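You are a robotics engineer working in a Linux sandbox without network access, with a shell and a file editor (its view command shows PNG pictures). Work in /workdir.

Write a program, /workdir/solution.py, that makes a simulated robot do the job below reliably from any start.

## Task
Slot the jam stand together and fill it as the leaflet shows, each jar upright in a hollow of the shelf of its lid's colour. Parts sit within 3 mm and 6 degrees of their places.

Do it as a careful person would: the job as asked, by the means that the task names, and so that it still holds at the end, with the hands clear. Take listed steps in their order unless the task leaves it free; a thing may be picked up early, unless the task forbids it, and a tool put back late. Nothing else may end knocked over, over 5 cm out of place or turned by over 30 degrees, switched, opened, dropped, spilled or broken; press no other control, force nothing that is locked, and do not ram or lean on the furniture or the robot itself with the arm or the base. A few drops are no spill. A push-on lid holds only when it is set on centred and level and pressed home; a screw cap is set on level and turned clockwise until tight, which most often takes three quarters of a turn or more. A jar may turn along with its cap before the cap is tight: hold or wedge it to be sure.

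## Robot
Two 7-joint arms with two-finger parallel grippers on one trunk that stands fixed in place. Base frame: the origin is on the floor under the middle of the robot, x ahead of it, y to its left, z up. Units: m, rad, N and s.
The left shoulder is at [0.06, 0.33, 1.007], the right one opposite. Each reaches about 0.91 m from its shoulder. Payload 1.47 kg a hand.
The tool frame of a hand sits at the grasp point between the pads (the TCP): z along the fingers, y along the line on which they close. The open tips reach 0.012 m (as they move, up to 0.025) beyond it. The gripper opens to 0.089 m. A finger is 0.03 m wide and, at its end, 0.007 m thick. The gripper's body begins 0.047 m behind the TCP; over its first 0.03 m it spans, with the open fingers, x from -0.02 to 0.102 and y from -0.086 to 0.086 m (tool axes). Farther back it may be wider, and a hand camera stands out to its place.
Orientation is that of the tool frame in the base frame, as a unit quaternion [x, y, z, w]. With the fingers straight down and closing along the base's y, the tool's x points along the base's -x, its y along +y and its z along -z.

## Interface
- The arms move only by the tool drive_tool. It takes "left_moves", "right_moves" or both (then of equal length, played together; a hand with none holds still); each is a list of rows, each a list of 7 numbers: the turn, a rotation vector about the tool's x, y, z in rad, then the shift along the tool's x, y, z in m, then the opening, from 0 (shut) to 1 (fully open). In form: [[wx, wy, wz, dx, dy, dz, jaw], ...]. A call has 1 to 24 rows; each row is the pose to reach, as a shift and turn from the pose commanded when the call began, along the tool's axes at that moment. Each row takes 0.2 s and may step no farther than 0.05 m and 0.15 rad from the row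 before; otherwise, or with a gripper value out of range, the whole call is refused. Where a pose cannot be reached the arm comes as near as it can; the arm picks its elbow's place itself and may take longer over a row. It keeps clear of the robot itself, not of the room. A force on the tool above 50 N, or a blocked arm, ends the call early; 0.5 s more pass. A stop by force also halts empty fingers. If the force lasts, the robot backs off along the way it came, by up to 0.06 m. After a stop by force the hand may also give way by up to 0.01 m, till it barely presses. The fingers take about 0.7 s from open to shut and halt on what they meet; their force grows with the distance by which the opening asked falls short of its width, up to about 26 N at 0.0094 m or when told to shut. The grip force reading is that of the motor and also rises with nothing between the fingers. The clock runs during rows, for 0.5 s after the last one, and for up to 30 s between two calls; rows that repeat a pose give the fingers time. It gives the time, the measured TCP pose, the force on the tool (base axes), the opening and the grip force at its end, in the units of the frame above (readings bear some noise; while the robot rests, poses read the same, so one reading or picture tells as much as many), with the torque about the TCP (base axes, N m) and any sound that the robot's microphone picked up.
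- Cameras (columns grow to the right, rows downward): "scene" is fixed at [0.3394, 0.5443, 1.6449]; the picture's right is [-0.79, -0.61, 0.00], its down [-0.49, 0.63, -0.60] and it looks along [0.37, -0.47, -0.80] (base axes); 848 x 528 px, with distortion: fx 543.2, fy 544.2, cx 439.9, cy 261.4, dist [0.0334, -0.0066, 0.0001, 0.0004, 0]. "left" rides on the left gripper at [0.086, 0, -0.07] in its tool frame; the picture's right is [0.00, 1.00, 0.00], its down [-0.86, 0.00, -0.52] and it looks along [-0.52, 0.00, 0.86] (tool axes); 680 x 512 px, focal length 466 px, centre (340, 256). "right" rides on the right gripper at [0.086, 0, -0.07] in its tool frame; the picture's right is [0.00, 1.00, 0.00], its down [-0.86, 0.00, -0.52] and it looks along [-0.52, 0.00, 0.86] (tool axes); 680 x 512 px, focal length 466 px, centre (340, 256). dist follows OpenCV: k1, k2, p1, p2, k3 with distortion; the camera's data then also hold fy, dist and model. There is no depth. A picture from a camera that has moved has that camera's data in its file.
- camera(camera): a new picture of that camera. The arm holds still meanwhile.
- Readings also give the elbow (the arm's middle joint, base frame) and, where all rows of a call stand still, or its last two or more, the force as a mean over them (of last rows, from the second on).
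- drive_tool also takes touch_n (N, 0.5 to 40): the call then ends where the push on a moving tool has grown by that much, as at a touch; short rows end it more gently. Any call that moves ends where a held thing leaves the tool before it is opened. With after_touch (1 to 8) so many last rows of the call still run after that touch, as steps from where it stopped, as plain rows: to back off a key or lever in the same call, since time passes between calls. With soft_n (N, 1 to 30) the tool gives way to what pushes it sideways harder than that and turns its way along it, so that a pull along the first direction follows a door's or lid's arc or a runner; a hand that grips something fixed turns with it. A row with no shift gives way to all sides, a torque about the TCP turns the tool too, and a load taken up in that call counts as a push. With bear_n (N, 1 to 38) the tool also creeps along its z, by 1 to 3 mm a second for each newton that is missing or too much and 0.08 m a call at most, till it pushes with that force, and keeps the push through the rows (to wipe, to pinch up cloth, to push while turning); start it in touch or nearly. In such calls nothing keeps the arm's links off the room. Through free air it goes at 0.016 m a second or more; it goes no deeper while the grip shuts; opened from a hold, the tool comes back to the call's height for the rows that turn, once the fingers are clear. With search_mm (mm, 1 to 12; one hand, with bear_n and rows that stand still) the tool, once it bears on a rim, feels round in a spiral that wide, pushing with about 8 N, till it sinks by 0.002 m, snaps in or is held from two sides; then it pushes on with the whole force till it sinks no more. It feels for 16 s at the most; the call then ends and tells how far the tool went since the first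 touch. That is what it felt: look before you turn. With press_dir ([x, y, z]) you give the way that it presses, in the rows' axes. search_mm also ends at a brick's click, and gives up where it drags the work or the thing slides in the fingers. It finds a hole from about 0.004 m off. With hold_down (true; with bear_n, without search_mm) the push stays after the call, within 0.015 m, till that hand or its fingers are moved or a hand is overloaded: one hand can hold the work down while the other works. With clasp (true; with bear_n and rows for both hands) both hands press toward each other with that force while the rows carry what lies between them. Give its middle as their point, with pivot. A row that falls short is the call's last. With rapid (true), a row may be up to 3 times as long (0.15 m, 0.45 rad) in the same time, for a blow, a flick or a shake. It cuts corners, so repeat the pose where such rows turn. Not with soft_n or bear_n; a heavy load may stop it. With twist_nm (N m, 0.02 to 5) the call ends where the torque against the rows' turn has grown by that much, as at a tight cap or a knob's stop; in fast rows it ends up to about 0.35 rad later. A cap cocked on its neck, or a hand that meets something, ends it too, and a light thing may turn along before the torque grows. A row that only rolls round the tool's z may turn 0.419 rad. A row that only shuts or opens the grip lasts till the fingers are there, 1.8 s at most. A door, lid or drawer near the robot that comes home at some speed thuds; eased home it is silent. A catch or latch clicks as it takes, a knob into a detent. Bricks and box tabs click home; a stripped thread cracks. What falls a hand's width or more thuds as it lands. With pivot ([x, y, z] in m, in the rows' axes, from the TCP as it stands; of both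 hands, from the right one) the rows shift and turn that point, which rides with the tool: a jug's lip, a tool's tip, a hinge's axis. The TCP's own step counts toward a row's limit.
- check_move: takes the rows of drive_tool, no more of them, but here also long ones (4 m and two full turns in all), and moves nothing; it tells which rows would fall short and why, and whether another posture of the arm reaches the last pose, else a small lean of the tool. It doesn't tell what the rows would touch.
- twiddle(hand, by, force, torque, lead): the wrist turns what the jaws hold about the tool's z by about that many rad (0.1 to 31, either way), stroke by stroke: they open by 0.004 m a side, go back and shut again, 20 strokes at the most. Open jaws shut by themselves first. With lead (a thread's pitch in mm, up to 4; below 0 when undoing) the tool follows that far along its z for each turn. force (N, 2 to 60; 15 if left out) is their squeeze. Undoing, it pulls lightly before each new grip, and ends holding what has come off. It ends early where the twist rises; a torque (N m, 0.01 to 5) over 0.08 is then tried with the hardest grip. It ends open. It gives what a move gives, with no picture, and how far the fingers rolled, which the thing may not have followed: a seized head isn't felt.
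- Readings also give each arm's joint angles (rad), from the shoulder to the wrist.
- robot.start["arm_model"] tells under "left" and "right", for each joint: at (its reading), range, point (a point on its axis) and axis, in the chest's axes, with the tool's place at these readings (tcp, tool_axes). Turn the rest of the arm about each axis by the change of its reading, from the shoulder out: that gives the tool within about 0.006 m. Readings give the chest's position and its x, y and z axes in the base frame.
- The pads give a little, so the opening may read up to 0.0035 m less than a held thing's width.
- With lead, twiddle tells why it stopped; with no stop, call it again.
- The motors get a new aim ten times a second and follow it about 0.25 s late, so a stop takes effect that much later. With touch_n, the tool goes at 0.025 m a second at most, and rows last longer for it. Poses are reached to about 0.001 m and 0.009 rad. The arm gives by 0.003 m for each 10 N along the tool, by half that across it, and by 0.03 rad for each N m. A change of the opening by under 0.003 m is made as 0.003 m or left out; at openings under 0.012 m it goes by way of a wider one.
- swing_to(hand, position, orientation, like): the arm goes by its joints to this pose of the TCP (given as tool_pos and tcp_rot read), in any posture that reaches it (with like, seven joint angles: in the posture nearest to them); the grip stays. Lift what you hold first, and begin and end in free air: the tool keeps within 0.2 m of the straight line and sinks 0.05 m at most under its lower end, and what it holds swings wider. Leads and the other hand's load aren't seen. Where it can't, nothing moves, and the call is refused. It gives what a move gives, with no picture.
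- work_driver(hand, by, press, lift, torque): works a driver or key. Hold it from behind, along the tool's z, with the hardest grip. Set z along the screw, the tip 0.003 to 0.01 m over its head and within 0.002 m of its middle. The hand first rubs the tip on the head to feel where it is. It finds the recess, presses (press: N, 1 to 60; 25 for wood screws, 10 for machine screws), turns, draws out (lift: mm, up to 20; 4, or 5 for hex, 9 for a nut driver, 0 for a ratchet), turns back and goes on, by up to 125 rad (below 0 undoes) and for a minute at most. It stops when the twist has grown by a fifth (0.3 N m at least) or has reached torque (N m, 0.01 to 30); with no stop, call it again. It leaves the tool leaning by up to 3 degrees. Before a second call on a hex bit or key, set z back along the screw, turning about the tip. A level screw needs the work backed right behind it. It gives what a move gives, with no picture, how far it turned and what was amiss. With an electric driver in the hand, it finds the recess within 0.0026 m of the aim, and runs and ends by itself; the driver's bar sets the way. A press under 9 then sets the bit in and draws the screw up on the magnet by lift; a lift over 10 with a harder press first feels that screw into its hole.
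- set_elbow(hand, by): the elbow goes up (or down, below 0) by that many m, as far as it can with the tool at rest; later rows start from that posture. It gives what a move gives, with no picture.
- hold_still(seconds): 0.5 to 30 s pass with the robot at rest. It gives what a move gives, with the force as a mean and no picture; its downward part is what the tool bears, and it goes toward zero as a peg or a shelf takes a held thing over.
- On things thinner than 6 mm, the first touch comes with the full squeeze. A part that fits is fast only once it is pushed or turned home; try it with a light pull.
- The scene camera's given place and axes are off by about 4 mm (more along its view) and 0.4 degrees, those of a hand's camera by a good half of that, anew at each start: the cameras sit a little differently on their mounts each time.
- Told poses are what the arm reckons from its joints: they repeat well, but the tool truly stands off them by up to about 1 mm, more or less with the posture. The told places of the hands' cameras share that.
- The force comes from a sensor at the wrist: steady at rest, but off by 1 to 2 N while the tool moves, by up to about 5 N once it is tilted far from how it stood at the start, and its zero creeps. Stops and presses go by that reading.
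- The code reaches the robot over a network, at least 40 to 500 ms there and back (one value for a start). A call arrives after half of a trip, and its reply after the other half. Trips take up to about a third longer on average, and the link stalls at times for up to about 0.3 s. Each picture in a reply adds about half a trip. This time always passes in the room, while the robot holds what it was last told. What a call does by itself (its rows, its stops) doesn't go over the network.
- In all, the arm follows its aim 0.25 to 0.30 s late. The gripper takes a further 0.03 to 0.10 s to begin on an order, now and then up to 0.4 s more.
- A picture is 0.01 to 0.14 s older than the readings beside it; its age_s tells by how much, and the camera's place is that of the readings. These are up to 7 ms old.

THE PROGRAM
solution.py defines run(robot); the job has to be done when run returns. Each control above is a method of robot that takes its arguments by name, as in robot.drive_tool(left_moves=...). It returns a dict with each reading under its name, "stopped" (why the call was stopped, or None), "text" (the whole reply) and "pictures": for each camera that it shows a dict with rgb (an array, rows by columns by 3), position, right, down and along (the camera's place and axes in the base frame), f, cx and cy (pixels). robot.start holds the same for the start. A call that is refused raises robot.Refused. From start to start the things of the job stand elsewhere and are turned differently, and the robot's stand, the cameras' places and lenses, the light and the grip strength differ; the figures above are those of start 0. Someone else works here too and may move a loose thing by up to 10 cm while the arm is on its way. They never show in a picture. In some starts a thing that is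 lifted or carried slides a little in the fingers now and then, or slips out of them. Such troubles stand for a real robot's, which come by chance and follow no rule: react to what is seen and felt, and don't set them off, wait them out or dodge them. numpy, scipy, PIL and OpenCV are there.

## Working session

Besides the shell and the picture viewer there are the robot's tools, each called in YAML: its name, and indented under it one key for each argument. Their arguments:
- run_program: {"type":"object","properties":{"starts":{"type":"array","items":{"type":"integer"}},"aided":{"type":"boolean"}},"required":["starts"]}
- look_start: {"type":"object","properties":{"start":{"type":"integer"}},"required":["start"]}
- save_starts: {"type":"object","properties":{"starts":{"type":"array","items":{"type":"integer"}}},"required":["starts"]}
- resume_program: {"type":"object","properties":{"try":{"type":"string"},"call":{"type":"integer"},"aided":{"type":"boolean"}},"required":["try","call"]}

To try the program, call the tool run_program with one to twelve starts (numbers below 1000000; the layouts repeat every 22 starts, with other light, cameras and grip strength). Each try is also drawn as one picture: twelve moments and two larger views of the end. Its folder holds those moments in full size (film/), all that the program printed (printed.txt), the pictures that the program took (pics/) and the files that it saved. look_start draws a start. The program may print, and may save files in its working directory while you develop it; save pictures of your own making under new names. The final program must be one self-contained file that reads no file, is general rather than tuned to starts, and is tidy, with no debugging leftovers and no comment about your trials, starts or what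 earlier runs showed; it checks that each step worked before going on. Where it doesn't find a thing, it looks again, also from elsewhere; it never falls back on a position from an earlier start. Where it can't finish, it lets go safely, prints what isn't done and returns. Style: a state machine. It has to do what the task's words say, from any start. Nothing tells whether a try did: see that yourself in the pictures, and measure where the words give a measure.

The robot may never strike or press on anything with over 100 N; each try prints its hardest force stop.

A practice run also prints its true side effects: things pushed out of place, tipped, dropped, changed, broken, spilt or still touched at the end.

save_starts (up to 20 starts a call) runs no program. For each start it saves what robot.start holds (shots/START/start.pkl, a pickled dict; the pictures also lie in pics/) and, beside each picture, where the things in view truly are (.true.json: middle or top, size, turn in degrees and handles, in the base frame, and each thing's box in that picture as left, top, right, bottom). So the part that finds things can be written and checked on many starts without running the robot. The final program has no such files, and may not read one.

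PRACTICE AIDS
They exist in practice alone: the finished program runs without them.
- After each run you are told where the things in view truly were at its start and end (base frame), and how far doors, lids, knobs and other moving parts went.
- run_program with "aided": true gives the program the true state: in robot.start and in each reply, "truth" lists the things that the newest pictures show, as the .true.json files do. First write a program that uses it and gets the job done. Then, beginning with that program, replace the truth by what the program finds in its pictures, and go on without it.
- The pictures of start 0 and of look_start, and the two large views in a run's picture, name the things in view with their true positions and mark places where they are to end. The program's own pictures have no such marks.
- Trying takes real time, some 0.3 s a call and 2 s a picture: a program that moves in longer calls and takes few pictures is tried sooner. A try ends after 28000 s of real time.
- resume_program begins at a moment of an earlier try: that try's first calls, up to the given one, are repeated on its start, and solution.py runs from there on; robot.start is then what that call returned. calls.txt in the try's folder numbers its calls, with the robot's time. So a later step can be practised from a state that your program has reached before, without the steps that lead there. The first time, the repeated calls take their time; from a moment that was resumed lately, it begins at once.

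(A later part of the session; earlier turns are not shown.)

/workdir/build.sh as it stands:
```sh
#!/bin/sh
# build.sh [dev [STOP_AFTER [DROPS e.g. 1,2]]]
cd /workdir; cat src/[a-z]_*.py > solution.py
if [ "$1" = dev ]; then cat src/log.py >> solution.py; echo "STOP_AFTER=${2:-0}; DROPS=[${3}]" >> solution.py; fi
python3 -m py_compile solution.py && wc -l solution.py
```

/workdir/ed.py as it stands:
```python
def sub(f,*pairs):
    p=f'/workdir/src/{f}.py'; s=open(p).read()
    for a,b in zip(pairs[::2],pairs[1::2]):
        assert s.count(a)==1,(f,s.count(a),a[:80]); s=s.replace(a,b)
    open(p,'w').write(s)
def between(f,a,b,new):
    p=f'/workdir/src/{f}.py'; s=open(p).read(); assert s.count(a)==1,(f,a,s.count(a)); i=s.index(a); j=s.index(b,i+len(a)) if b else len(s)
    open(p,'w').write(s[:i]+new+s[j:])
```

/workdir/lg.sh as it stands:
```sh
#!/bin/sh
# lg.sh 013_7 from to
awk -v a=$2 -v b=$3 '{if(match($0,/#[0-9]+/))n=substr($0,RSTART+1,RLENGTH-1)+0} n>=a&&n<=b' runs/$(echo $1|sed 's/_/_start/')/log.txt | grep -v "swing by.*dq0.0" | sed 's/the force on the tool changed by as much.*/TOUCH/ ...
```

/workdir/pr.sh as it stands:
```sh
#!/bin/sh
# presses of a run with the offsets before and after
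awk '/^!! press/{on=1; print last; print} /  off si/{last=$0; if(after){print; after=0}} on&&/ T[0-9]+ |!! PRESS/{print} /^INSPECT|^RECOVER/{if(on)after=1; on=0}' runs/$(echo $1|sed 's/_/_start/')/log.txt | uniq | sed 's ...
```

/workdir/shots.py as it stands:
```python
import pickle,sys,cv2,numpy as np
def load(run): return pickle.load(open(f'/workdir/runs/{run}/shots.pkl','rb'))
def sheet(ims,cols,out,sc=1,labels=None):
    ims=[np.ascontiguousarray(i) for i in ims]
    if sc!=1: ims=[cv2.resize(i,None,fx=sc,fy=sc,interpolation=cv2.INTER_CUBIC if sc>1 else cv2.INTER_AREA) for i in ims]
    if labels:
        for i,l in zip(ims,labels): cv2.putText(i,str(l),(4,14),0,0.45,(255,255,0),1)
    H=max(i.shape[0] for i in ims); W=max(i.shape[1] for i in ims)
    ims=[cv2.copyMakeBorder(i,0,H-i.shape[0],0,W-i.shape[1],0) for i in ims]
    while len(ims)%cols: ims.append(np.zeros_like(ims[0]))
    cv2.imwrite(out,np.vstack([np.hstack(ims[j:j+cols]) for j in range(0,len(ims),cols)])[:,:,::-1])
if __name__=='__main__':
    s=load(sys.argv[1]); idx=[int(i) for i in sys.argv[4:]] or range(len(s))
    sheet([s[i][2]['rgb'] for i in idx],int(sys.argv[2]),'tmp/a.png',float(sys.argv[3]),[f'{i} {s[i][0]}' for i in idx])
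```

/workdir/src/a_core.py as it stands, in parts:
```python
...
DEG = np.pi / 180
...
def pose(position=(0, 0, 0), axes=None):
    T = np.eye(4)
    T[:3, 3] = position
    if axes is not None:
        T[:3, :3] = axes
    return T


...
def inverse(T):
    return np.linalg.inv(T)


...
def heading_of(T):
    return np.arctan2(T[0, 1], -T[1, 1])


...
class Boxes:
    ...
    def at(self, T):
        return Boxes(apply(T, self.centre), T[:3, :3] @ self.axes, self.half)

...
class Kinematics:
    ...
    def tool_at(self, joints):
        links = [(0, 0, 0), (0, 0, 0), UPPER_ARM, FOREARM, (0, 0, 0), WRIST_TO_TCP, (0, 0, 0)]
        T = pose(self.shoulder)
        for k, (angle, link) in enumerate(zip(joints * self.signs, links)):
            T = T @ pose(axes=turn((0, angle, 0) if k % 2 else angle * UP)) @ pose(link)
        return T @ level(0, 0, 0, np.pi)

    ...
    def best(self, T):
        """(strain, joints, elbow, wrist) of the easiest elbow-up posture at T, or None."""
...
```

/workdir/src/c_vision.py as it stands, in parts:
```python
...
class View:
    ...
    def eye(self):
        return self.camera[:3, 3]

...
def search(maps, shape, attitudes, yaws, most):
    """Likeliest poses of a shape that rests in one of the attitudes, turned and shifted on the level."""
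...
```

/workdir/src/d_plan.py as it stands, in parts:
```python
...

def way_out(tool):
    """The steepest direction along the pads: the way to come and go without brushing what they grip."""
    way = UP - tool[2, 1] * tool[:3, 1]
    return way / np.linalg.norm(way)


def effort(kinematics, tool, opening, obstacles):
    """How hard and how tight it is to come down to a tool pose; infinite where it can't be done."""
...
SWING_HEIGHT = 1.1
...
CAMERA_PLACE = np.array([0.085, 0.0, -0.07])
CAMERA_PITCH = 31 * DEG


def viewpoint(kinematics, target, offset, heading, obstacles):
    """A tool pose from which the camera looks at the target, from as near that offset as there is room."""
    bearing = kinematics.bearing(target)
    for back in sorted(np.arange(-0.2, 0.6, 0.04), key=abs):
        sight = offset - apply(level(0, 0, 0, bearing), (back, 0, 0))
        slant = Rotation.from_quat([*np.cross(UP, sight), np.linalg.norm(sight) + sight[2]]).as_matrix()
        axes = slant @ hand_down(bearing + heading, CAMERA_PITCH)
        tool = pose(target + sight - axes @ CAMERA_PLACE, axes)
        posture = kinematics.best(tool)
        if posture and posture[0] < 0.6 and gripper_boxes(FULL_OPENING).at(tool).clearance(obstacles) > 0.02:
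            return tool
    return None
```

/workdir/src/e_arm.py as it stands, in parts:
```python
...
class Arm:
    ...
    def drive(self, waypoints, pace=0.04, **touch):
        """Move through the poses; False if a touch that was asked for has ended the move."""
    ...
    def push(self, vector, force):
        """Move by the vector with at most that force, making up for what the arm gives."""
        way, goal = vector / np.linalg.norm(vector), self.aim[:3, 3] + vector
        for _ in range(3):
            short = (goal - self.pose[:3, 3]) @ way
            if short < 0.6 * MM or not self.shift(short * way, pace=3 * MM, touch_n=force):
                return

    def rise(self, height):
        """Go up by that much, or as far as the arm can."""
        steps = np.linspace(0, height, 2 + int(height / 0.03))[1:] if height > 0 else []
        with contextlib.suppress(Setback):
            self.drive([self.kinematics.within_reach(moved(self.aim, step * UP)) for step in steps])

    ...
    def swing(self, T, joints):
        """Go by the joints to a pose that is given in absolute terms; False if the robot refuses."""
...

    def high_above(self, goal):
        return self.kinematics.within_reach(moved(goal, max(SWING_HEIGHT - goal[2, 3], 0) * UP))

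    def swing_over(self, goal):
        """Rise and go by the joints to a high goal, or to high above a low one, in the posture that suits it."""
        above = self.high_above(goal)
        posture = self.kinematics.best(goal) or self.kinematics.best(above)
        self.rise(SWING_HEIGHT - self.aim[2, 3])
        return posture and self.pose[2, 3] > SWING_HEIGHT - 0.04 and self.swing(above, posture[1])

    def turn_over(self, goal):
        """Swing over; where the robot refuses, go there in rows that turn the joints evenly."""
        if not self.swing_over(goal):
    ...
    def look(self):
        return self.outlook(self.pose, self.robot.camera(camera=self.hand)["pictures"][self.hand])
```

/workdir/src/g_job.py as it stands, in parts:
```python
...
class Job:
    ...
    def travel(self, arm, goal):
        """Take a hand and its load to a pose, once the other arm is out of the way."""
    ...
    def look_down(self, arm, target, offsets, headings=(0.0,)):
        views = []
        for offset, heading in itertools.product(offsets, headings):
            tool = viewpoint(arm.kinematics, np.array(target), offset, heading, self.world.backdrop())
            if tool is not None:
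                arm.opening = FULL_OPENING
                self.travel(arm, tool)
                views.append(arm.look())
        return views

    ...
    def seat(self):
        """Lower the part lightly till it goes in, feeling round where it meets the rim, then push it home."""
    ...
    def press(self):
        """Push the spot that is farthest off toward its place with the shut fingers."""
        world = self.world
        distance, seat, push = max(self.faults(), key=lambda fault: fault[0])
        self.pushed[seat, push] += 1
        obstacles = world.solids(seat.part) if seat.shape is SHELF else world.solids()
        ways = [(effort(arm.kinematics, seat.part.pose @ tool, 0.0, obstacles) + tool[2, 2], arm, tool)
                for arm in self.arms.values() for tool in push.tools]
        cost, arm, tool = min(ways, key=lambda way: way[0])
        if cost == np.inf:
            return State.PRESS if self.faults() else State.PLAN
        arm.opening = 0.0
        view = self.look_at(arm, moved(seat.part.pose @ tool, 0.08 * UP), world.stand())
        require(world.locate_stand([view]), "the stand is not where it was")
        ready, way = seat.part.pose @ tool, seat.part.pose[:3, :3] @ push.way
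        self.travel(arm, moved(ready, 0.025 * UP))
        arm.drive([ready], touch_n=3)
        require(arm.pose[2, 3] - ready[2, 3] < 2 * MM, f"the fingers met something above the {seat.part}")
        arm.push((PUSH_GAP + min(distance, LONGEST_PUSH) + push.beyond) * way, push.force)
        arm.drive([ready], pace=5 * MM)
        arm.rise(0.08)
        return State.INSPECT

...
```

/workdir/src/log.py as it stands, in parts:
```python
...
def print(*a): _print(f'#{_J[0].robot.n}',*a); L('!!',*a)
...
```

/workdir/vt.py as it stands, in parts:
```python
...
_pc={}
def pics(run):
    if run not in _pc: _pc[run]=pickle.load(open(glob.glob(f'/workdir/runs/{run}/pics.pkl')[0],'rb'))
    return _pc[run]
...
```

```bash
cd /workdir && ./lg.sh 028_66 38 62 | grep -v " fit " | cut -c1-170; echo; ./lg.sh 028_66 108 130 | cut -c1-150
```

```text
  #38 t89 r n14  at[634.7 128.9 910.6] err[0.4 -0.6 -0.4] F[0.0 -0.2 -0.5] w19.6  [1.5 0.9 -0.9 1.5 -0.6 0.4 1.7]
  #40 pic 10 right
  #41 t93 r n7  at[633.8 128.9 861.3] err[0.1 -0.5 0.4] F[0.2 -0.3 -0.2] w19.6  
  #42 pic 11 right
GRASP #42 t93
  #43 t96 r n2 T3 at[633.3 129.9 800.8] err[-0.1 0.5 -0.0] F[0.2 -0.2 -0.5] w19.6  
  #44 t97 r n2  at[633.3 129.9 801.0] err[-0.1 0.5 0.2] F[0.1 -0.3 -0.2] w8.8  
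  #45 pic 12 right
  #46 t99 r n1  at[632.8 129.6 820.5] err[-0.6 0.2 -0.3] F[0.3 -0.1 -1.1] w8.8  
CARRY #46 t99
  #48 t107 r n36  at[747.9 -111.7 862.2] err[-28.8 58.2 -0.5] F[-0.1 -0.4 -1.2] w8.8  [0.2 1.5 -1.2 0.4 -0.9 -1.3 1.6]
  #49 t109 r n8  at[746.9 -111.5 932.4] err[-1.0 0.2 -167.6] F[0.0 -0.2 -0.9] w8.8  
  #50 t110 r n20  at[744.2 -111.4 954.7] err[-32.5 58.5 -145.3] F[-0.2 -0.5 -1.2] w8.8  [0.1 1.3 -0.7 0.4 -1.4 -1.2 1.7]
!! CARRY: the arm fell short
RECOVER #50 t110
CARRY #50 t110
  #51 t111 r n14  at[744.3 -111.6 953.6] err[-32.4 58.3 90.9] F[-0.1 -0.4 -0.9] w8.8  [0.1 1.3 -0.7 0.4 -1.4 -1.2 1.7]
  #52 t112 r n5  at[742.6 -110.7 963.8] err[-1.7 0.9 -136.2] F[0.1 -0.3 -0.9] w8.8  
  #53 t113 r n20  at[740.7 -110.2 974.7] err[-36.0 59.7 -125.3] F[-0.1 -0.4 -1.0] w8.8  [0.1 1.2 -0.6 0.5 -1.5 -1.2 1.7]
!! CARRY: the arm fell short
RECOVER #53 t113
CARRY #53 t113
  #55 t122 r n33  at[634.2 129.1 860.5] err[0.9 -0.8 -0.5] F[0.3 -0.3 -1.0] w8.8  [1.6 1.2 -1.1 1.6 -0.2 0.3 1.5]
  #57 pic 13 right
  #58 t125 r n6  at[632.9 130.3 824.7] err[-0.3 0.1 -0.1] F[0.3 -0.2 -0.9] w8.8  
SEAT #58 t125
  #59 t126 r n1 T3 at[632.9 130.2 816.5] home[-0.3 0.0 15.7] F[0.0 -0.3 -1.0] w8.8  
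  #60 pic 14 right
  #61 t128 r n1  at[633.0 130.2 815.4] home[-0.3 0.2 14.6] F[0.2 -0.2 -1.0] w8.8  
  #62 t130 r n1 T3 at[633.4 130.2 800.9] home[0.1 0.2 0.1] F[0.7 0.0 0.3] w8.8  TOUCH
RELEASE #62 t130

  #108 t209 r n8  at[646.1 -52.9 838.1] err[-0.2 0.6 0.1] F[-0.2 -0.6 -1.0] w8.8  
SEAT #108 t209
  #109 t210 r n1 T3 at[646.2 -53.6 829.9] home[-0.1 -0.1 15.9] F[0.0 -0.7 -1.0] w8.8  
  #110 pic 26 right
     fit side n77 s0.85 d[0.4 -0.7 0.2 -0.2 -0.1 0.0]
  #111 t211 r n1  at[646.1 -53.4 828.7] home[-0.4 0.1 14.7] F[0.2 -0.8 -0.8] w8.8  
  #112 t213 r n1 T3 at[646.1 -52.9 819.4] home[-0.4 0.6 5.4] F[0.1 -0.3 -3.6] w8.8  TOUCH
  #113 t215 r n1 T8 at[646.3 -52.8 814.2] home[-0.2 0.7 0.2] F[-0.9 -1.4 -1.4] w9.1  TOUCH
RELEASE #113 t215
  #114 t216 r n2  at[646.4 -53.5 815.1] home[-0.1 -0.0 1.1] F[0.2 -0.7 0.0] w20.3  
  #115 t217 r n1  at[646.4 -53.7 835.1] home[-0.1 -0.2 21.1] F[0.1 -0.9 -0.4] w20.3  
  #116 t219 r n4  at[647.0 -54.0 924.4] home[0.5 -0.5 110.4] F[0.1 -0.9 -0.2] w20.3  
CHECK #116 t219
  #117 t221 r n5  at[646.2 -53.4 924.5] err[-0.3 0.1 0.3] F[0.1 -0.8 -0.1] w20.3  
  #119 pic 27 right
     fit stand n66 s0.67 d[-0.0 -0.1 -0.9 -0.6 -0.3 -0.0]
!! CHECK: the stand is not where it was
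RECOVER #119 t222
  #120 t224 r n2  at[646.2 -53.4 924.5] err[-0.3 0.1 0.3] F[0.0 -0.9 -0.1] w20.3  
  #121 t225 r n3  at[646.1 -53.3 1004.9] err[-0.4 0.2 0.7] F[0.1 -0.8 -0.3] w20.3  
     forget side [647.1 -49.7 770.1]
SEEK #121 t225
  #122 t230 r n17  at[565.8 -182.2 986.8] err[0.3 -0.3 0.1] F[0.3 -0.8 0.0] w88.9  [-1.5 0.7 1.7 2.6 -0.4 -0.1 -0.0]
  #123 pic 28 right
  #124 t231 r n4  at[565.1 -181.8 1100.4] err[-0.4 0.1 0.4] F[0.3 -1.0 0.2] w88.9  
  #125 t235 r swing by[-64.6 142.8 0.2] dq2.3 off0.7 
  #126 t238 r n10  at[500.2 -39.6 985.5] err[-0.1 -0.5 0.3] F[0.4 -0.7 0.0] w88.9  [0.4 -0.1 0.2 2.4 -1.7 0.3 1.6]
  #127 pic 29 right
  #128 t242 r n14  at[621.7 66.5 1009.6] err[-0.6 -0.0 -0.1] F[0.3 -0.4 -0.3] w88.9  [0.6 0.7 0.3 1.1 -0.7 1.3 0.4]
  #129 pic 30 right
     fit stand n422 s0.79 d[-0.0 -0.4 0.0 -0.5 -0.3 0.1]
     fit stand n476 s0.81 d[-0.4 0.1 3.1 -0.9 -1.0 -0.2]
     fit stand n417 s0.77 d[-1.0 0.1 2.4 -0.8 0.2 0.1]
     found side at[646.7 -49.5 770.2] z[0.2 0.3 100.0]
     fit side n562 s0.91 d[-0.8 -6.9 -3.6 0.4 0.1 -0.1]
     fit side n744 s0.86 d[-0.0 -0.0 0.0 0.0 -0.0 0.0]
     fit stand n610 s0.88 d[-0.2 -0.2 0.9 0.0 -0.1 0.0]
     fit stand n644 s0.93 d[0.3 -0.2 -0.5 -0.1 0.1 0.1]
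     fit stand n573 s0.88 d[-0.3 0.6 -0.3 -0.1 0.0 0.2]
     fit side n562 s0.91 d[-0.0 -1.0 -0.7 0.1 0.0 -0.1]
     fit side n744 s0.86 d[0.1 -0.4 -0.3 0.0 -0.0 0.1]
PLAN #129 t242
  == purple shelf left cost 0.6 lean 30 at[-2.5 0.0 17.3] w58 from[726.9 241.7 773.0] to[753.7 -12.1 872.6] 
APPROACH #129 t242
  #130 t274 r n4  at[618.5 64.0 1099.5] err[0.3 0.4 -0.5] F[0.2 -0.2 -0.5] w88.9  
```

```bash
cd /workdir && grep "==" runs/028_start66/log.txt | head -4; ./pr.sh 028_71; sed -n '/def find_stand/,$p' src/f_world.py
```

```text
  == side right cost 3.7 lean 60 at[-0.0 -74.3 32.5] w9 from[707.8 118.8 768.4] to[833.1 -97.3 770.0] 
  == side right cost 3.6 lean 60 at[-0.0 -74.3 32.5] w9 from[714.5 162.9 768.3] to[833.1 -97.3 770.0] 
  == side right cost 0.7 lean 45 at[-0.0 -3.6 43.9] w9 from[708.2 118.5 767.5] to[646.6 -50.3 770.4] 
  == purple shelf left cost 0.6 lean 30 at[-2.5 0.0 17.3] w58 from[726.9 241.7 773.0] to[753.7 -12.1 872.6] 
  off si[-1.6 -0.3 0.0] si[2.3 -0.0 0.3]
!! press [('1.6', 'side', 1), ('2.2', 'side', -1)]
  #121 t200 r n1 T3 at[531.9 -159.0 893.9] err[0.1 -0.5 -0.1] F[-0.1 -0.2 0.5] w0.0  
  #122 t200 r n1 T10 at[536.5 -160.3 893.7] err[-0.2 -0.6 -0.4] F[-0.2 -0.2 0.4] w0.0  
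  off si[-1.8 -0.3 -0.1] si[0.7 -0.1 0.3]
!! press [('1.8', 'side', 1)]
  #138 t231 r n1 T3 at[749.7 -213.6 896.9] err[-0.3 0.1 -0.6] F[-0.1 -0.1 0.6] w0.0  
  #139 t232 r n1 T10 at[745.7 -212.7 897.0] err[-0.1 -0.1 -0.6] F[-0.1 -0.3 0.2] w0.0  
  off si[-0.9 -0.3 -0.2] si[0.6 0.1 -0.0]
  off si[-1.2 -0.0 -0.0] si[-2.0 -0.4 -0.0] sh[-1.2 -0.1 0.1] sh[-0.8 -0.3 1.6] sh[-0.3 -0.6 2.1]
!! press [('1.9', 'orange shelf', -3), ('2.2', 'red shelf', -3), ('2.0', 'red shelf', -3)]
  #279 t459 r n1 T3 at[728.4 -80.7 849.0] err[0.3 -0.3 -0.1] F[-0.4 0.3 0.4] w0.0  
  #280 t462 r n1 T22 at[730.6 -81.5 837.7] err[3.2 1.7 33.7] F[-1.1 0.1 1.6] w0.0  TOUCH
  off si[-5.7 -0.0 -0.1] si[-6.4 -0.2 -0.2] sh[-5.5 -0.1 -0.0] sh[-4.2 -0.2 1.4] sh[-2.9 -0.4 0.3]
!! press [('5.5', 'purple shelf', -1), ('1.9', 'orange shelf', -3)]
  #299 t502 l n1 T3 at[583.5 -170.5 894.6] err[0.1 0.1 -0.5] F[0.5 -0.5 0.6] w0.0  
  #300 t504 l n1 T10 at[576.5 -168.6 894.8] err[-0.0 0.3 -0.2] F[0.7 -0.1 0.4] w0.0  
  off si[-1.6 -0.1 -0.0] si[-2.6 -0.2 -0.0] sh[-1.9 -0.2 -0.0] sh[-1.5 -0.2 1.4] sh[-1.1 -0.3 0.1]
!! press [('1.9', 'purple shelf', -1), ('2.0', 'orange shelf', -3)]
  #319 t538 r n1 T3 at[602.2 -111.9 873.5] err[0.3 0.1 -0.2] F[0.0 0.5 0.1] w0.0  
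  #320 t541 r n1 T22 at[604.0 -113.0 862.1] err[2.8 -0.4 33.2] F[-0.6 0.4 0.7] w0.0  TOUCH
  off si[-6.2 -0.1 -0.2] si[-6.9 -0.2 -0.2] sh[-6.0 -0.2 0.0] sh[-4.4 -0.3 0.0] sh[-3.0 -0.3 0.2]
!! press [('6.0', 'purple shelf', -1)]
  #339 t578 l n1 T3 at[584.0 -170.7 895.4] err[0.1 -0.1 -0.1] F[0.1 -0.4 0.1] w0.0  
  #340 t579 l n1 T10 at[577.6 -168.9 895.9] err[0.6 -0.0 0.4] F[1.0 -0.7 0.3] w0.0  
  off si[-3.5 -0.1 -0.1] si[-4.4 -0.2 -0.1] sh[-3.6 -0.2 -0.0] sh[-2.6 -0.3 -0.0] sh[-1.7 -0.2 0.1]
!! press [('3.6', 'purple shelf', -1)]
  #363 t622 l n1 T3 at[581.3 -169.8 895.1] err[-0.0 0.4 -0.2] F[0.2 -0.3 -0.1] w0.0  
  #364 t623 l n1 T10 at[576.0 -168.8 895.3] err[0.9 -0.1 -0.0] F[1.1 -0.8 0.0] w0.0  
  #365 t624 l n1 T10 at[575.1 -168.7 895.6] err[1.0 -0.3 0.3] F[2.0 -0.7 0.0] w0.0  
  off si[-1.4 -0.1 -0.0] si[-1.6 -0.2 -0.0] sh[-1.0 -0.1 -0.1] sh[-1.0 -0.2 -0.1] sh[-0.5 -0.2 2.3]
!! press [('3.4', 'red shelf', -3)]
  #384 t663 r n1 T3 at[725.8 -82.7 850.4] err[0.0 0.0 -0.4] F[-0.5 0.2 0.7] w0.0  
  #385 t667 r n1 T22 at[729.1 -81.9 837.6] err[2.5 1.2 32.7] F[-1.5 -0.2 3.1] w0.0  TOUCH
  off si[-3.3 -0.1 -0.1] si[-4.3 -0.2 -0.1] sh[-3.4 -0.1 -0.2] sh[-2.8 -0.3 -0.3] sh[-2.0 -0.3 -0.2]
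  off si[-3.5 -0.1 -0.1] si[-4.3 -0.2 -0.1] sh[-3.5 -0.2 -0.2] sh[-2.8 -0.3 -0.3] sh[-2.1 -0.3 -0.5]
!! press [('3.5', 'purple shelf', -1)]
  #631 t1076 r n1 T3 at[761.5 -216.2 895.2] err[0.2 -0.1 0.3] F[-0.6 -0.2 2.3] w0.0  
  #632 t1077 r n1 T10 at[755.1 -213.4 895.2] err[0.4 1.1 0.3] F[0.5 -0.3 1.6] w0.0  
  off si[-0.6 -0.2 -0.0] si[-1.6 -0.1 -0.0] sh[-0.9 -0.1 -0.2] sh[-0.9 -0.3 -0.3] sh[-0.9 -0.1 -0.5]
    def find_stand(self, view):
        """The fit of all that is built so far, where it stood or where it has been moved to."""
        shape, cover = self.model(*self.stand())
        doubt = spread(0.05, 1, 3, 0.4)
        seen = refit([view], shape, resting(FOOT, self.foot.pose), doubt, cover)
        if seen.evidence > 0.6 or not seen.count:
            return seen
        maps = EdgeMaps([view], around(self.foot.pose[:3, 3], 0.14), 2 * MM, 0.16, cover)
        places = search(maps, shape, [resting(FOOT)], yaw_of(self.foot.pose) + np.arange(-60, 61, 2) * DEG, 6)
        fits = [fit([view], shape, T, doubt, cover) for T in places]
        return max([seen] + [f for f in fits if f.evidence > 0.7 and f.count > 100], key=lambda f: f.evidence)

    def locate_stand(self, views):
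        """Take the stand to where the pictures show it on average, and make them agree; False if unseen."""
        found = {view: seen.pose for view, seen in zip(views, map(self.find_stand, views)) if seen.evidence > 0.6}
        if found:
            was = self.foot.pose
            now = was @ from_twist(np.mean([twist_of(inverse(was) @ T) for T in found.values()], 0))
            for part in self.stand():
                part.pose = now @ inverse(was) @ part.pose
            for view, T in found.items():
                view.told = now @ inverse(T) @ view.told
        return bool(found)

    def align(self, view, parts, doubt, **options):
        """Correct a view's camera pose by the parts that it shows."""
        shape, cover = self.model(*parts)
        T = parts[0].pose
        seen = refit([view], shape, T, adjoint(pose(view.eye - T[:3, 3])) @ doubt, cover, **options)
        if seen.evidence > 0.55:
            view.told = T @ inverse(seen.pose) @ view.told

    def register(self, views):
        """Take out the arm's errors, which differ by millimetres from one posture to the next."""
        of_stand = [view for view in views if self.foot and self.firmness(view, self.stand()) > 40]
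        self.locate_stand(of_stand)
        for view in views:
            if view not in of_stand and self.parts and self.firmness(view, self.parts) > 100:
                self.align(view, self.parts, spread(0.1, 0.2, 2, 0.7))

    def measure_foot(self, views):
        """Measure the foot on its own, as the stand on it may sway by several millimetres."""
        fits = [fit(views, FOOT, self.foot.pose @ level(x * MM, 0, 0), LOOSE_DOUBT[FOOT], self.cover(self.foot))
                for x in (0, -4, 4, -8, 8)]
        seen = max(fits, key=lambda seen: seen.support)
        if seen.evidence > 0.6:
            self.foot.pose = seen.pose

    def measure_side(self, views, side):
        """Measure a side that is half hidden, beginning from its slots in the foot and the top shelf."""
        seat = next(seat for seat in self.seats if seat.part is side)
        shelf = next(part for part in self.stand() if part.shape is SHELF)
        sway, _, height = apply(inverse(self.foot.pose), shelf.pose[:3, 3])
        side.pose = self.foot.pose @ seat.place @ pose(axes=turn((0, sway / height, 0)))
        self.measure(views, side, adjoint(pose(axes=side.pose[:3, :3])) @ SWAY, starts=0, reaches=(4, 3, 2, 2))

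    def review(self, views, place):
        """Measure each part near a place that the pictures should show, and forget those that are gone."""
        near = [part for part in self.parts if np.linalg.norm(part.pose[:2, 3] - place[:2]) < 0.2]
        shown = [part for part in near if sum(self.firmness(view, [part]) for view in views) > 20]
        loaded = [bearer.part for seat in self.seats if seat.part for bearer in self.bearers(seat)]
        support = {}
        for aligned in (False, True) if shown else ():
            for view in views if aligned else []:
                self.align(view, shown, spread(0.1, 0.1, 0.4, 0.3), starts=0, reaches=(3, 2, 2))
            for part in sorted(shown, key=lambda part: (part.shape is SIDE, -part.pose[2, 3])):
                if part.shape is FOOT:
                    self.measure_foot(views)
                elif part.shape is SIDE and part in loaded:
                    self.measure_side(views, part)
                else:
                    support[part] = self.measure(views, part, LOOSE_DOUBT[part.shape], starts=6).support
        for part in support:
            if support[part] < 0.5 and part not in loaded:
                self.forget(part)

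    # -- the stand

    def bearers(self, seat):
        """The seats whose parts carry this one's."""
        below = {SIDE: None, SHELF: (SIDE, None), JAR: (SHELF, seat.colour)}[seat.shape]
        return [other for other in self.seats if (other.shape, other.colour) == below]

    def goal(self, seat):
        """Where a seat's part has to go in, as the parts that carry it stand."""
        bearers = self.bearers(seat)
        if seat.shape is SIDE:
            return self.foot.pose @ seat.place
        if seat.shape is JAR:
            shelf = nearest_way(SHELF, bearers[0].part.pose, self.foot.pose)
            return shelf @ inverse(bearers[0].place) @ seat.place
        a, b = (apply(side.part.pose, seat.place[:3, 3]) for side in bearers)
        return level(*(a + b)[:2] / 2, (self.foot.pose @ seat.place)[2, 3], np.arctan2(*(b - a)[1::-1]))

    def is_ready(self, seat):
        return self.foot and all(bearer.part for bearer in self.bearers(seat))

    def sits_in(self, part, seat):
        """Whether all of a part has entered a seat, if not yet gone home; the stand may sway."""
        if (part.shape, part.colour) != (seat.shape, seat.colour) or not self.is_ready(seat):
            return False
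        place = self.goal(seat) if seat.shape is JAR else self.foot.pose @ seat.place
        points = part.shape.edges.point
        off = abs(apply(inverse(nearest_way(part.shape, place, part.pose)) @ part.pose, points) - points).max(0)
        return (off < (14 * MM, 6 * MM, DEPTH[part.shape] - 2 * MM)).all()

    def fill_seats(self):
        for seat in self.seats:
            seat.part = next((part for part in self.parts if self.sits_in(part, seat)), None)

    def next_step(self):
        """The empty seats of the leaflet's first unfinished step, and the loose parts for them."""
        empty = [seat for seat in self.seats if seat.part is None]
        loose = [part for part in self.parts if part not in self.stand()]
        return [[thing for thing in things if (thing.shape, thing.colour) == (empty[0].shape, empty[0].colour)]
                for things in (empty, loose)]

    def faults(self):
        """(distance, seat, push) for each push that the sides, or the shelves on them, need to stand true.

        A sway of the whole stand is taken out at the top shelf.
        """
        filled = [seat for seat in self.seats if seat.part and seat.shape is not JAR]
        for seat in filter(lambda seat: seat.shape is filled[-1].shape, filled):
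            true = inverse(seat.part.pose) @ nearest_way(seat.shape, self.foot.pose @ seat.place, seat.part.pose)
            for push in PUSHES[seat.shape]:
                distance = (apply(true, push.spot) - push.spot) @ push.way
                if distance > 1.5 * MM and (push.way[2] or seat.colour in (None, "purple")):
                    yield distance, seat, push
```

```bash
cd /workdir && cat > tmp/dp.py <<'EOF'
import sys,re; sys.path.insert(0,'/workdir')
exec(open('/workdir/vt.py').read())
import os
for f in sorted(glob.glob('runs/0[12]*/log.txt')):
    run=f.split('/')[1]; Ls=open(f).read().split('\n')
    for i,l in enumerate(Ls):
        if ' T22 ' in l and os.path.exists(f'runs/{run}/pics.pkl'):
            n=int(re.search(r'#(\d+)',l)[1]); at=lambda l:np.array(re.search(r'at\[(.*?)\]',l)[1].split(),float)
            d=at(l)-at(Ls[i-1]); p=[p for p in pics(run) if p['n']<n][-1]; F=[T for k,c,T,h in p['parts'] if k=='foot'][0]
            T=inverse(F)@p['tool']; offs=[x for x in Ls[:i] if x.startswith('  off si')][-1:]+[x for x in Ls[i:] if x.startswith('  off si')][:1]
            sw=[re.search(r'sh\[(\S+)',x) for x in offs]
            print(run,n,p['cam'],f'head {np.degrees(heading_of(T)):.0f} lean {np.degrees(np.arccos(-T[2,2])):.0f}','moved',F[:3,:3].T@d,[s and s[1] for s in sw])
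    _pc.clear()
EOF
python3 tmp/dp.py
```

```text
014_start3 176 right head 135 lean 1 moved [ -0.44   0.95 -10.3 ] ['-0.2', '-0.2']
014_start9 261 right head 135 lean 42 moved [ -0.44   1.76 -16.5 ] ['5.4', '4.9']
015_start11 81 left head -90 lean 2 moved [-3.72 -0.27 -7.  ] [None, None]
016_start17 187 left head -0 lean 1 moved [ 0.79 -0.17 -4.4 ] [None, None]
017_start10 77 right head 0 lean 1 moved [-0.24  0.49 -5.  ] [None, None]
017_start21 76 right head 90 lean 1 moved [-0.67  0.75 -5.7 ] [None, None]
018_start0 221 left head -45 lean 19 moved [  2.79  -0.07 -10.8 ] ['0.3', '4.6']
018_start0 284 right head 45 lean 22 moved [ 0.43 -0.09 -9.4 ] ['3.8', '3.9']
018_start15 231 right head -0 lean 1 moved [  0.18   0.9  -10.5 ] ['-0.1', '0.3']
018_start21 76 right head 90 lean 1 moved [-0.18  0.89 -5.4 ] [None, None]
025_start27 266 right head -135 lean 0 moved [-3.67 -0.08 -9.01] ['-0.9', '-2.0']
026_start31 209 right head 90 lean 3 moved [ 0.04  1.03 -9.3 ] ['1.6', '1.7']
026_start33 234 right head -90 lean 4 moved [ -1.06   0.86 -10.6 ] ['-0.7', '-1.2']
026_start33 291 right head -90 lean 4 moved [ -0.92  -0.19 -10.8 ] ['-1.3', '-1.9']
026_start40 199 right head 180 lean 1 moved [-0.79  0.31 -9.8 ] ['0.1', '-0.5']
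026_start40 213 right head -180 lean 0 moved [-1.34  0.33 -9.8 ] ['-0.5', '-1.5']
027_start31 172 left head 90 lean 15 moved [ -0.56  -1.53 -16.9 ] ['0.6', '0.8']
027_start31 234 right head 135 lean 19 moved [  0.24   0.73 -11.6 ] ['0.7', '0.8']
027_start35 193 left head 45 lean 20 moved [  2.35   0.07 -11.1 ] ['1.4', '3.6']
027_start35 228 right head -180 lean 1 moved [ -1.32   0.11 -10.2 ] ['3.4', '1.2']
027_start44 176 right head 90 lean 2 moved [  0.81   0.91 -10.7 ] ['0.7', '2.0']
027_start47 169 right head 90 lean 5 moved [  0.23   3.61 -11.6 ] ['-1.5', '-0.7']
027_start49 116 right head 180 lean 1 moved [-0.94  0.49 -5.3 ] [None, None]
027_start51 183 right head 90 lean 2 moved [ -0.54   0.42 -10.7 ] ['1.4', '0.2']
028_start60 319 right head -135 lean 1 moved [  0.2    1.18 -11.3 ] ['-0.1', '-0.2']
028_start65 77 right head 90 lean 1 moved [-0.75  0.55 -5.3 ] [None, None]
028_start71 280 right head -135 lean 18 moved [ -2.35   0.24 -11.3 ] ['-1.2', '-5.5']
028_start71 320 right head -135 lean 1 moved [ -2.     0.64 -11.4 ] ['-1.9', '-6.0']
028_start71 385 right head -135 lean 20 moved [ -2.99  -1.57 -12.8 ] ['-1.0', '-3.4']
```

```bash
cd /workdir && python3 - <<'EOF'
import re,glob,numpy as np
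ok=[];bad=[]
for f in sorted(glob.glob('runs/0[12]*/log.txt')):
    Ls=open(f).read().split('\n')
    for i,l in enumerate(Ls):
        m=re.search(r'#(\d+) t\d+ (\w) n\d+  at\[(.*?)\] err\[(.*?)\].*w\S+ (.?.?)',l)
        if m:
            a=np.array(m[3].split(),float); e=np.array(m[4].split(),float)
            if 'left the tool' in l or 'injected' in l: continue
            (ok if np.linalg.norm(e)<8 else bad).append((f.split('/')[1],m[1],m[2],a,a-e))
print('reached, small x')
seen=set()
for r in sorted(ok,key=lambda r:r[3][0])[:60]:
    k=tuple((r[3][:2]//30))
    if k not in seen: seen.add(k); print(r[:4])
print('short')
seen=set()
for r in bad:
    k=(r[0],*(r[4][:2]//40))
    if int(r[0][:3])>=15 and k not in seen: seen.add(k); print(*r)
EOF
```

```text
reached, small x
('014_start8', '367', 'l', array([  57.7,  324.7, 1093.7]))
('016_start19', '951', 'r', array([  57.8, -348.4, 1077.2]))
('014_start8', '448', 'l', array([  62. ,  328.6, 1096.1]))
('028_start68', '522', 'r', array([  65.8, -367.7, 1072.3]))
('020_start13', '100', 'l', array([  74.8,  284.8, 1086. ]))
('016_start19', '890', 'r', array([ 122.7, -451.1, 1008.6]))
('017_start10', '328', 'r', array([ 128.9, -448.7, 1004.4]))
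('028_start68', '469', 'r', array([ 160. , -417.9, 1099.7]))
('020_start13', '97', 'l', array([ 173.3,  239.8, 1100.6]))
('020_start13', '105', 'l', array([198.6,  60.5, 990.9]))
('028_start68', '504', 'r', array([ 217. , -618.3,  992.5]))
('028_start68', '487', 'r', array([231.7, -19.5, 987.5]))
('014_start8', '527', 'l', array([ 232.2,  642.6, 1085.3]))
('016_start19', '113', 'l', array([235.9,  43.1, 993. ]))
('016_start19', '125', 'r', array([ 245.7, -494.6, 1079.9]))
('026_start30', '399', 'l', array([249.7,   4.7, 990.8]))
('017_start10', '325', 'r', array([ 256.3, -568.9, 1004.9]))
('027_start46', '186', 'r', array([259.4, -59.9, 988.9]))
('027_start46', '188', 'r', array([ 259.5,  -60.3, 1100.4]))
('014_start5', '4', 'r', array([ 267.6, -671.8, 1099.6]))
('028_start68', '539', 'r', array([ 270.1,   83.4, 1010.2]))
('027_start46', '190', 'r', array([ 270.9,   27.6, 1008.1]))
('016_start19', '111', 'l', array([ 273.3,  -29. , 1011.3]))
('016_start19', '896', 'r', array([ 280.2, -671.7,  988.4]))
('012_start2', '316', 'l', array([ 282.2, -253.8,  906.3]))
('014_start8', '522', 'l', array([285.3, 579.8, 995.4]))
('028_start68', '256', 'l', array([ 285.7, -366.3,  906.9]))
short
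016_start19 123 r [ 245.9 -495.4  999.2] [  74.7 -345.5  989.1]
016_start19 347 r [ 710.  -243.4 1034.1] [ 711.5 -243.5 1100. ]
016_start19 889 r [ 122.7 -450.9 1008.7] [  89.8 -427.1  989.7]
016_start19 984 r [ 575.9 -359.8  836. ] [ 558.4 -368.2  807.2]
016_start19 986 r [ 639.5 -161.3  855.9] [ 645.6 -161.   878. ]
017_start0 183 l [ 724.5  144.8 1003.4] [ 725.6  144.1 1100. ]
017_start0 184 l [ 681.4   37.1 1002.9] [661.4 -16.  999.5]
017_start0 186 l [ 679.6   38.1 1011.7] [ 681.4   37.1 1082.9]
017_start0 187 l [ 677.7   38.7 1021.2] [ 679.6   38.1 1100. ]
017_start0 188 l [ 676.1   40.1 1031.1] [ 330.  580. 1150.]
017_start0 190 l [ 675.2   41.2 1037.2] [ 676.1   40.1 1100. ]
017_start10 327 r [ 129.2 -448.4 1004.4] [  56.9 -380.9  992.2]
017_start17 208 l [521.  384.5 809.2] [ 5.550e+02 -2.000e-01  8.925e+02]
018_start0 48 r [ 748.  -109.9  864.3] [ 777.  -169.5  863.4]
020_start13 29 l [ 511.1   73.6 1167.4] [688.   26.9 949.5]
020_start13 96 l [ 173.4  240.  1003.8] [ 74.8 285.7 992.2]
025_start27 801 r [ 594.8 -135.9 1098.3] [ 603.8 -129.9 1004.4]
025_start29 403 r [ 557.5   63.6 1067. ] [ 557.6   64.3 1100. ]
027_start31 174 l [731.1  20.9 925.8] [732.3  20.5 945.1]
028_start66 48 r [ 747.9 -111.7  862.2] [ 776.7 -169.9  862.7]
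028_start66 49 r [ 746.9 -111.5  932.4] [ 747.9 -111.7 1100. ]
028_start67 138 l [ 501.8  -90.  1051. ] [ 500.1  -91.3 1100. ]
028_start67 139 l [ 502.2  -89.  1056.8] [ 330.  580. 1150.]
028_start68 468 r [ 159.6 -417.9 1003.3] [  65.8 -367.1  992.2]
```

```bash
cd /workdir && ./lg.sh 028_67 112 146 | grep -v " fit \| pic " | cut -c1-150; ./lg.sh 028_66 66 86 | grep -v " fit \| pic " | cut -c1-150
```

```text
     found purple shelf at[468.7 82.2 779.6] z[-0.1 1.2 100.0]
PLAN #112 t214
  == purple shelf left cost 0.5 lean 20 at[-3.3 0.0 16.5] w58 from[468.7 82.2 779.6] to[502.6 -91.0 872.0] 
APPROACH #112 t214
  #113 t249 l n19  at[468.3 85.8 905.6] err[-0.2 0.2 -0.4] F[1.3 -0.1 -0.2] w69.8  [2.1 -0.7 -1.5 2.3 -0.6 0.8 -0.8]
  #116 t252 l n9  at[469.6 85.4 818.7] err[0.2 -0.1 -0.1] F[1.1 0.2 0.0] w69.8  [2.3 -0.7 -1.8 2.3 -0.7 0.6 -0.7]
GRASP #117 t252
  #118 t254 l n2 T3 at[469.7 85.4 797.1] err[0.3 0.1 -0.0] F[1.3 -0.1 -0.5] w69.8  
  #119 t256 l n2  at[469.6 85.4 797.2] err[0.2 0.1 0.1] F[1.3 0.1 -0.2] w58.1  
  #121 t257 l n1  at[469.2 85.4 817.5] err[-0.2 0.1 0.4] F[1.3 0.5 -0.9] w58.1  
CARRY #121 t257
  #123 t265 l n32  at[499.2 -87.2 948.5] err[0.2 -0.4 0.2] F[1.6 1.2 1.4] w58.1  [3.1 -0.7 -1.9 1.7 -1.0 1.2 1.5]
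  #126 t268 l n6  at[499.6 -86.3 914.6] err[0.1 -0.1 0.3] F[1.5 1.6 1.2] w58.1  
SEAT #126 t268
  #127 t269 l n1 T3 at[500.0 -86.0 906.5] home[-0.1 5.2 17.4] F[1.6 2.0 1.1] w58.1  
  #129 t271 l n1  at[500.5 -91.3 906.4] home[0.4 -0.0 17.1] F[1.7 1.7 1.1] w58.1  
  #130 t272 l n1 T3 at[500.5 -91.2 897.7] home[0.4 0.1 8.4] F[1.4 1.3 -0.1] w58.1  TOUCH
  #131 t274 l n1 T8 at[500.6 -91.5 890.4] home[0.5 -0.2 1.1] F[1.2 1.8 1.3] w58.1  TOUCH
RELEASE #131 t274
  #132 t275 l n2  at[500.6 -91.6 891.8] home[0.5 -0.3 2.5] F[1.3 1.6 1.8] w70.6  
  #133 t277 l n1  at[500.3 -91.1 911.1] home[0.2 0.2 21.8] F[1.4 1.4 1.7] w70.6  
  #134 t278 l n4  at[499.7 -90.9 1001.7] home[-0.4 0.4 112.4] F[1.5 1.9 1.8] w70.6  
CHECK #134 t278
  #135 t280 l n5  at[499.6 -91.3 1001.3] err[-0.5 -0.0 0.9] F[1.4 1.6 1.9] w70.6  
  off sh[-0.7 0.2 1.1]
INSPECT #137 t281
  #138 t282 l n4  at[501.8 -90.0 1051.0] err[1.7 1.3 -49.0] F[1.6 2.0 1.7] w70.6  
  #139 t283 l n49  at[502.2 -89.0 1056.8] err[172.2 -669.0 -93.2] F[1.6 1.6 1.8] w70.6  [3.1 -0.9 -1.6 1.4 -1.2 1.6 1.5]
  #140 t284 l n2  at[502.2 -88.2 1061.0] err[0.0 0.8 -39.0] F[1.3 1.5 1.6] w70.6  
  #141 t290 l swing by[-171.9 668.1 88.9] dq3.8 off0.0 
  #142 t291 l n5  at[330.2 579.8 1150.2] err[0.2 -0.2 0.2] F[0.8 0.5 0.7] w70.6  
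  #143 t293 r swing by[129.4 402.6 -50.1] dq1.2 off0.2 
  #144 t296 r n8  at[459.2 -177.3 1039.9] err[-0.3 0.5 -0.0] F[0.4 0.2 0.2] w88.9  
  #146 t300 r n15  at[373.8 -49.6 1033.6] err[-0.2 -0.4 -0.1] F[0.6 0.5 0.2] w88.9  [0.1 -0.9 0.8 2.8 0.6 0.2 -0.3]
  #66 t136 r n5  at[632.9 129.7 911.0] err[-0.4 -0.3 0.1] F[0.4 -0.3 -0.6] w19.6  
  off 
PLAN #68 t137
  == side right cost 3.6 lean 60 at[-0.0 -74.3 32.5] w9 from[714.5 162.9 768.3] to[833.1 -97.3 770.0] 
APPROACH #68 t137
  #69 t140 r n7  at[640.5 173.7 910.9] err[-0.5 -0.1 -0.0] F[0.3 -0.3 -0.4] w19.6  
  #72 t143 r n7  at[640.0 173.8 860.9] err[-0.4 0.2 -0.0] F[0.3 -0.3 -0.3] w19.6  
GRASP #73 t143
  #74 t147 r n2 T3 at[640.3 173.2 800.5] err[-0.0 -0.5 -0.4] F[0.2 -0.4 -0.5] w19.6  
  #75 t148 r n2  at[640.3 173.3 800.7] err[-0.0 -0.4 -0.2] F[0.3 0.1 -0.4] w9.1  
  #77 t150 r n1  at[639.8 173.2 820.9] err[-0.5 -0.5 0.0] F[0.1 -0.4 -1.1] w9.1  
CARRY #77 t150
  #79 t162 r n46  at[776.5 -169.6 862.5] err[-0.1 0.3 0.3] F[-0.1 -0.7 -0.8] w8.8  [-0.7 1.6 1.5 1.2 -0.6 0.9 -1.2]
  #82 t166 r n8  at[816.9 -165.9 826.8] err[0.1 0.5 -0.1] F[0.1 -0.4 -1.1] w8.8  
SEAT #82 t166
  #83 t167 r n1 T3 at[817.0 -166.6 818.5] home[0.2 -0.2 15.6] F[0.0 -0.4 -1.0] w8.8  
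  #85 t168 r n1  at[816.3 -165.7 817.8] home[-0.1 0.5 15.1] F[0.0 -0.6 -1.1] w8.8  
  #86 t170 r n1 T3 at[816.5 -166.7 805.1] home[0.1 -0.5 2.4] F[0.4 -0.6 -2.4] w8.8  TOUCH
```

```bash
cd /workdir && python3 - <<'EOF'
exec(open('/workdir/ed.py').read())
sub('d_plan','''CAMERA_PITCH = 31 * DEG
''','''CAMERA_PITCH = 31 * DEG
CLEAR_OF_TRUNK = 0.19
''','''        posture = kinematics.best(tool)
        if posture and posture[0] < 0.6 and''','''        posture = tool[0, 3] > CLEAR_OF_TRUNK and kinematics.best(tool)
        if posture and posture[0] < 0.6 and''')
sub('g_job','''                self.travel(arm, tool)
                views.append(arm.look())
''','''                with contextlib.suppress(FellShort):
                    self.travel(arm, tool)
                views.append(arm.look())
''','''        ways = [(effort(arm.kinematics, seat.part.pose @ tool, 0.0, obstacles) + tool[2, 2], arm, tool)
                for arm in self.arms.values() for tool in push.tools]''','''        ways = [(effort(arm.kinematics, seat.part.pose @ tool, 0.0, obstacles) + skew(tool), arm, tool)
                for arm in self.arms.values() for tool in push.tools]''')
sub('d_plan','''def way_out(tool):''','''def skew(tool):
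    """How far a pushing hand is from standing upright and square to the part."""
    return 1 + tool[2, 2] + abs(tool[0, 1] * tool[1, 1])


def way_out(tool):''')
sub('e_arm','''        self.rise(SWING_HEIGHT - self.aim[2, 3])
        return posture and self.pose[2, 3] > SWING_HEIGHT - 0.04 and self.swing(above, posture[1])
''','''        self.rise(SWING_HEIGHT - self.aim[2, 3])
        if not self.is_high():
            self.heave()
        return posture and self.is_high() and self.swing(above, posture[1])
''','''    def high_above(self, goal):''','''    def is_high(self):
        return self.pose[2, 3] > SWING_HEIGHT - 0.04

    def heave(self):
        """Lift the hand by the shoulder alone, as the arm can in any posture."""
        ways = [[self.kinematics.tool_at(self.joints + way * angle * np.eye(7)[1]) for angle in np.arange(0, 0.6, 0.03)]
                for way in (-1, 1)]
        rising = max(ways, key=lambda poses: poses[1][2, 3])
        self.drive(list(itertools.takewhile(lambda T: T[2, 3] < SWING_HEIGHT + 0.01, rising)))

    def high_above(self, goal):''')
EOF
grep -n "def skew\|skew(" src/*.py; cat res.sh; sh res.sh 028_67 112 3; sed -n 105,116p runs/028_start67/calls.txt | cut -c1-100
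```

```text
src/d_plan.py:135:def skew(tool):
src/g_job.py:478:        ways = [(effort(arm.kinematics, seat.part.pose @ tool, 0.0, obstacles) + skew(tool), arm, tool)
#!/bin/sh
# res.sh 017_13 151 [STOP_AFTER [DROPS]] : dev build that resumes the world state logged at that call
./build.sh dev $3 $4
python3 - $1 $2 <<'P' >> solution.py
import pickle,sys
S=pickle.load(open(f"/workdir/runs/{sys.argv[1].replace('_','_start',1)}/plans.pkl",'rb'))
print('RESUME=',repr([s for s in S if s['n']==int(sys.argv[2])][-1]))
P
2096 solution.py
105 199.9 s drive_tool
106 201.2 s drive_tool
107 206.1 s drive_tool
108 206.4 s camera
109 209.8 s drive_tool
110 210.0 s camera
111 213.8 s drive_tool
112 213.9 s camera
113 248.7 s drive_tool
114 249.6 s swing_to
115 249.7 s camera
116 252.3 s drive_tool
```

resume_program:
  try: "028_start67"
  call: 112
  aided: true

```text
start 67: the program ran to its end; ended at 291 s after 48 calls; force stops 0; side effects: none; picture: runs/029_start67/film.png
truly, at the start (base frame, m): slate foot middle [0.494, -0.031, 0.76], turned -173.0 degrees; stepped side middle [0.42, 0.192, 0.815], turned -79.0 degrees; stepped side middle [0.428, 0.148, 0.815], turned -79.0 degrees; red jar shelf middle [0.389, 0.358, 0.768], turned 11.0 degrees; red jam jar middle [0.461, -0.227, 0.776], turned -72.0 degrees; red jam jar middle [0.549, -0.321, 0.776], turned -112.0 degrees; red jam jar middle [0.582, -0.249, 0.776], turned -152.0 degrees; orange jar shelf middle [0.373, 0.444, 0.768], turned 11.0 degrees; orange jam jar middle [0.479, -0.282, 0.776], turned -32.0 degrees; orange jam jar middle [0.512, -0.21, 0.776], turned -72.0 degrees; orange jam jar middle [0.6, -0.304, 0.776], turned -112.0 degrees; purple jar shelf middle [0.405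, 0.271, 0.768], turned 11.0 degrees; purple jam jar middle [0.497, -0.338, 0.776], turned 8.0 degrees; purple jam jar middle [0.53, -0.266, 0.776], turned -32.0 degrees; purple jam jar middle [0.563, -0.193, 0.776], turned -72.0 degrees; rimmed jar board middle [0.53, -0.266, 0.756], turned -72.0 degrees
truly, at the end (base frame, m): slate foot middle [0.494, -0.031, 0.76], turned -173.0 degrees; stepped side middle [0.4, -0.042, 0.817], turned -173.0 degrees; stepped side middle [0.59, -0.019, 0.817], turned -173.0 degrees; red jar shelf middle [0.389, 0.358, 0.768], turned 11.0 degrees; red jam jar middle [0.461, -0.227, 0.776], turned -72.0 degrees; red jam jar middle [0.549, -0.321, 0.776], turned -112.0 degrees; red jam jar middle [0.582, -0.249, 0.776], turned -152.0 degrees; orange jar shelf middle [0.373, 0.444, 0.768], turned 11.0 degrees; orange jam jar middle [0.479, -0.282, 0.776], turned -32.0 degrees; orange jam jar middle [0.512, -0.21, 0.776], turned -72.0 degrees; orange jam jar middle [0.6, -0.304, 0.776], turned -112.0 degrees; purple jar shelf middle [0.503, -0.091, 0.867], turned 7.0 degrees; purple jam jar middle [0.497, -0.338, 0.776], turned 8.0 degrees; purple jam jar middle [0.53, -0.266, 0.776], turned -32.0 degrees; purple jam jar middle [0.563, -0.193, 0.776], turned -72.0 degrees
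#45 Not done: still to be put in: orange shelf, red shelf, purple jar, purple jar, purple jar, orange jar, orange jar, orange jar, red jar, red jar, red jar
#46 t 290.4 MB 149
```

```bash
cd /workdir && ./lg.sh 029_67 8 40 | grep -v " fit \| pic " | cut -c1-150 | tail -22; ./build.sh dev 2
```

```text
  #19 t244 l n1  at[500.1 -91.2 905.3] home[-0.5 -0.1 16.5] F[1.3 1.5 0.9] w58.1  
  #20 t246 l n1 T3 at[501.0 -90.8 897.6] home[0.4 0.3 8.8] F[0.9 1.6 -0.3] w58.1  TOUCH
  #21 t248 l n1 T8 at[500.4 -91.5 890.3] home[-0.2 -0.4 1.5] F[1.1 1.5 1.8] w58.1  TOUCH
  #22 t249 l n1 T13 at[501.4 -91.3 889.6] home[0.8 -0.2 0.8] F[1.6 1.3 1.7] w58.1  TOUCH
RELEASE #22 t249
  #23 t251 l n2  at[500.5 -91.2 889.6] home[-0.1 -0.1 0.8] F[1.5 1.3 1.7] w70.6  
  #24 t252 l n1  at[501.0 -90.9 909.8] home[0.4 0.2 21.0] F[1.2 1.6 1.6] w70.6  
  #25 t254 l n4  at[500.2 -91.5 999.3] home[-0.4 -0.4 110.5] F[1.6 1.7 1.9] w70.6  
CHECK #25 t254
  #26 t255 l n5  at[500.9 -91.0 999.4] err[0.3 0.0 -0.2] F[1.3 1.6 1.8] w70.6  
  off sh[-0.7 0.1 -0.0]
INSPECT #28 t256
  #29 t258 l n4  at[501.4 -90.1 1055.8] err[0.8 0.9 -44.2] F[1.4 1.8 1.5] w70.6  
  #30 t260 l n5  at[492.6 -90.8 1103.8] err[-0.2 0.2 -0.6] F[1.9 1.9 2.6] w70.6  
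  #31 t265 l swing by[-162.5 670.5 46.0] dq3.8 off0.0 
  #32 t266 l n5  at[330.1 579.6 1150.1] err[0.1 -0.4 0.1] F[0.1 0.2 0.4] w70.6  
  #33 t269 r swing by[129.8 402.6 -50.0] dq1.2 off0.2 
  #34 t271 r n7  at[459.5 -178.3 1039.8] err[-0.3 -0.3 -0.5] F[0.4 0.4 -0.1] w88.9  
  #36 t275 r n15  at[373.7 -49.3 1033.4] err[-0.5 0.3 -0.6] F[0.5 0.3 0.1] w88.9  [0.1 -0.9 0.8 2.8 0.7 0.2 -0.3]
  #38 t277 r n3  at[373.9 -50.0 1100.4] err[-0.3 -0.4 0.4] F[0.6 0.6 0.2] w88.9  
  #39 t279 r swing by[55.7 125.3 -0.4] dq1.2 off0.1 
  #40 t281 r n7  at[429.0 74.7 1057.4] err[-0.2 -0.1 -0.0] F[0.4 0.5 0.4] w88.9  
2096 solution.py
```

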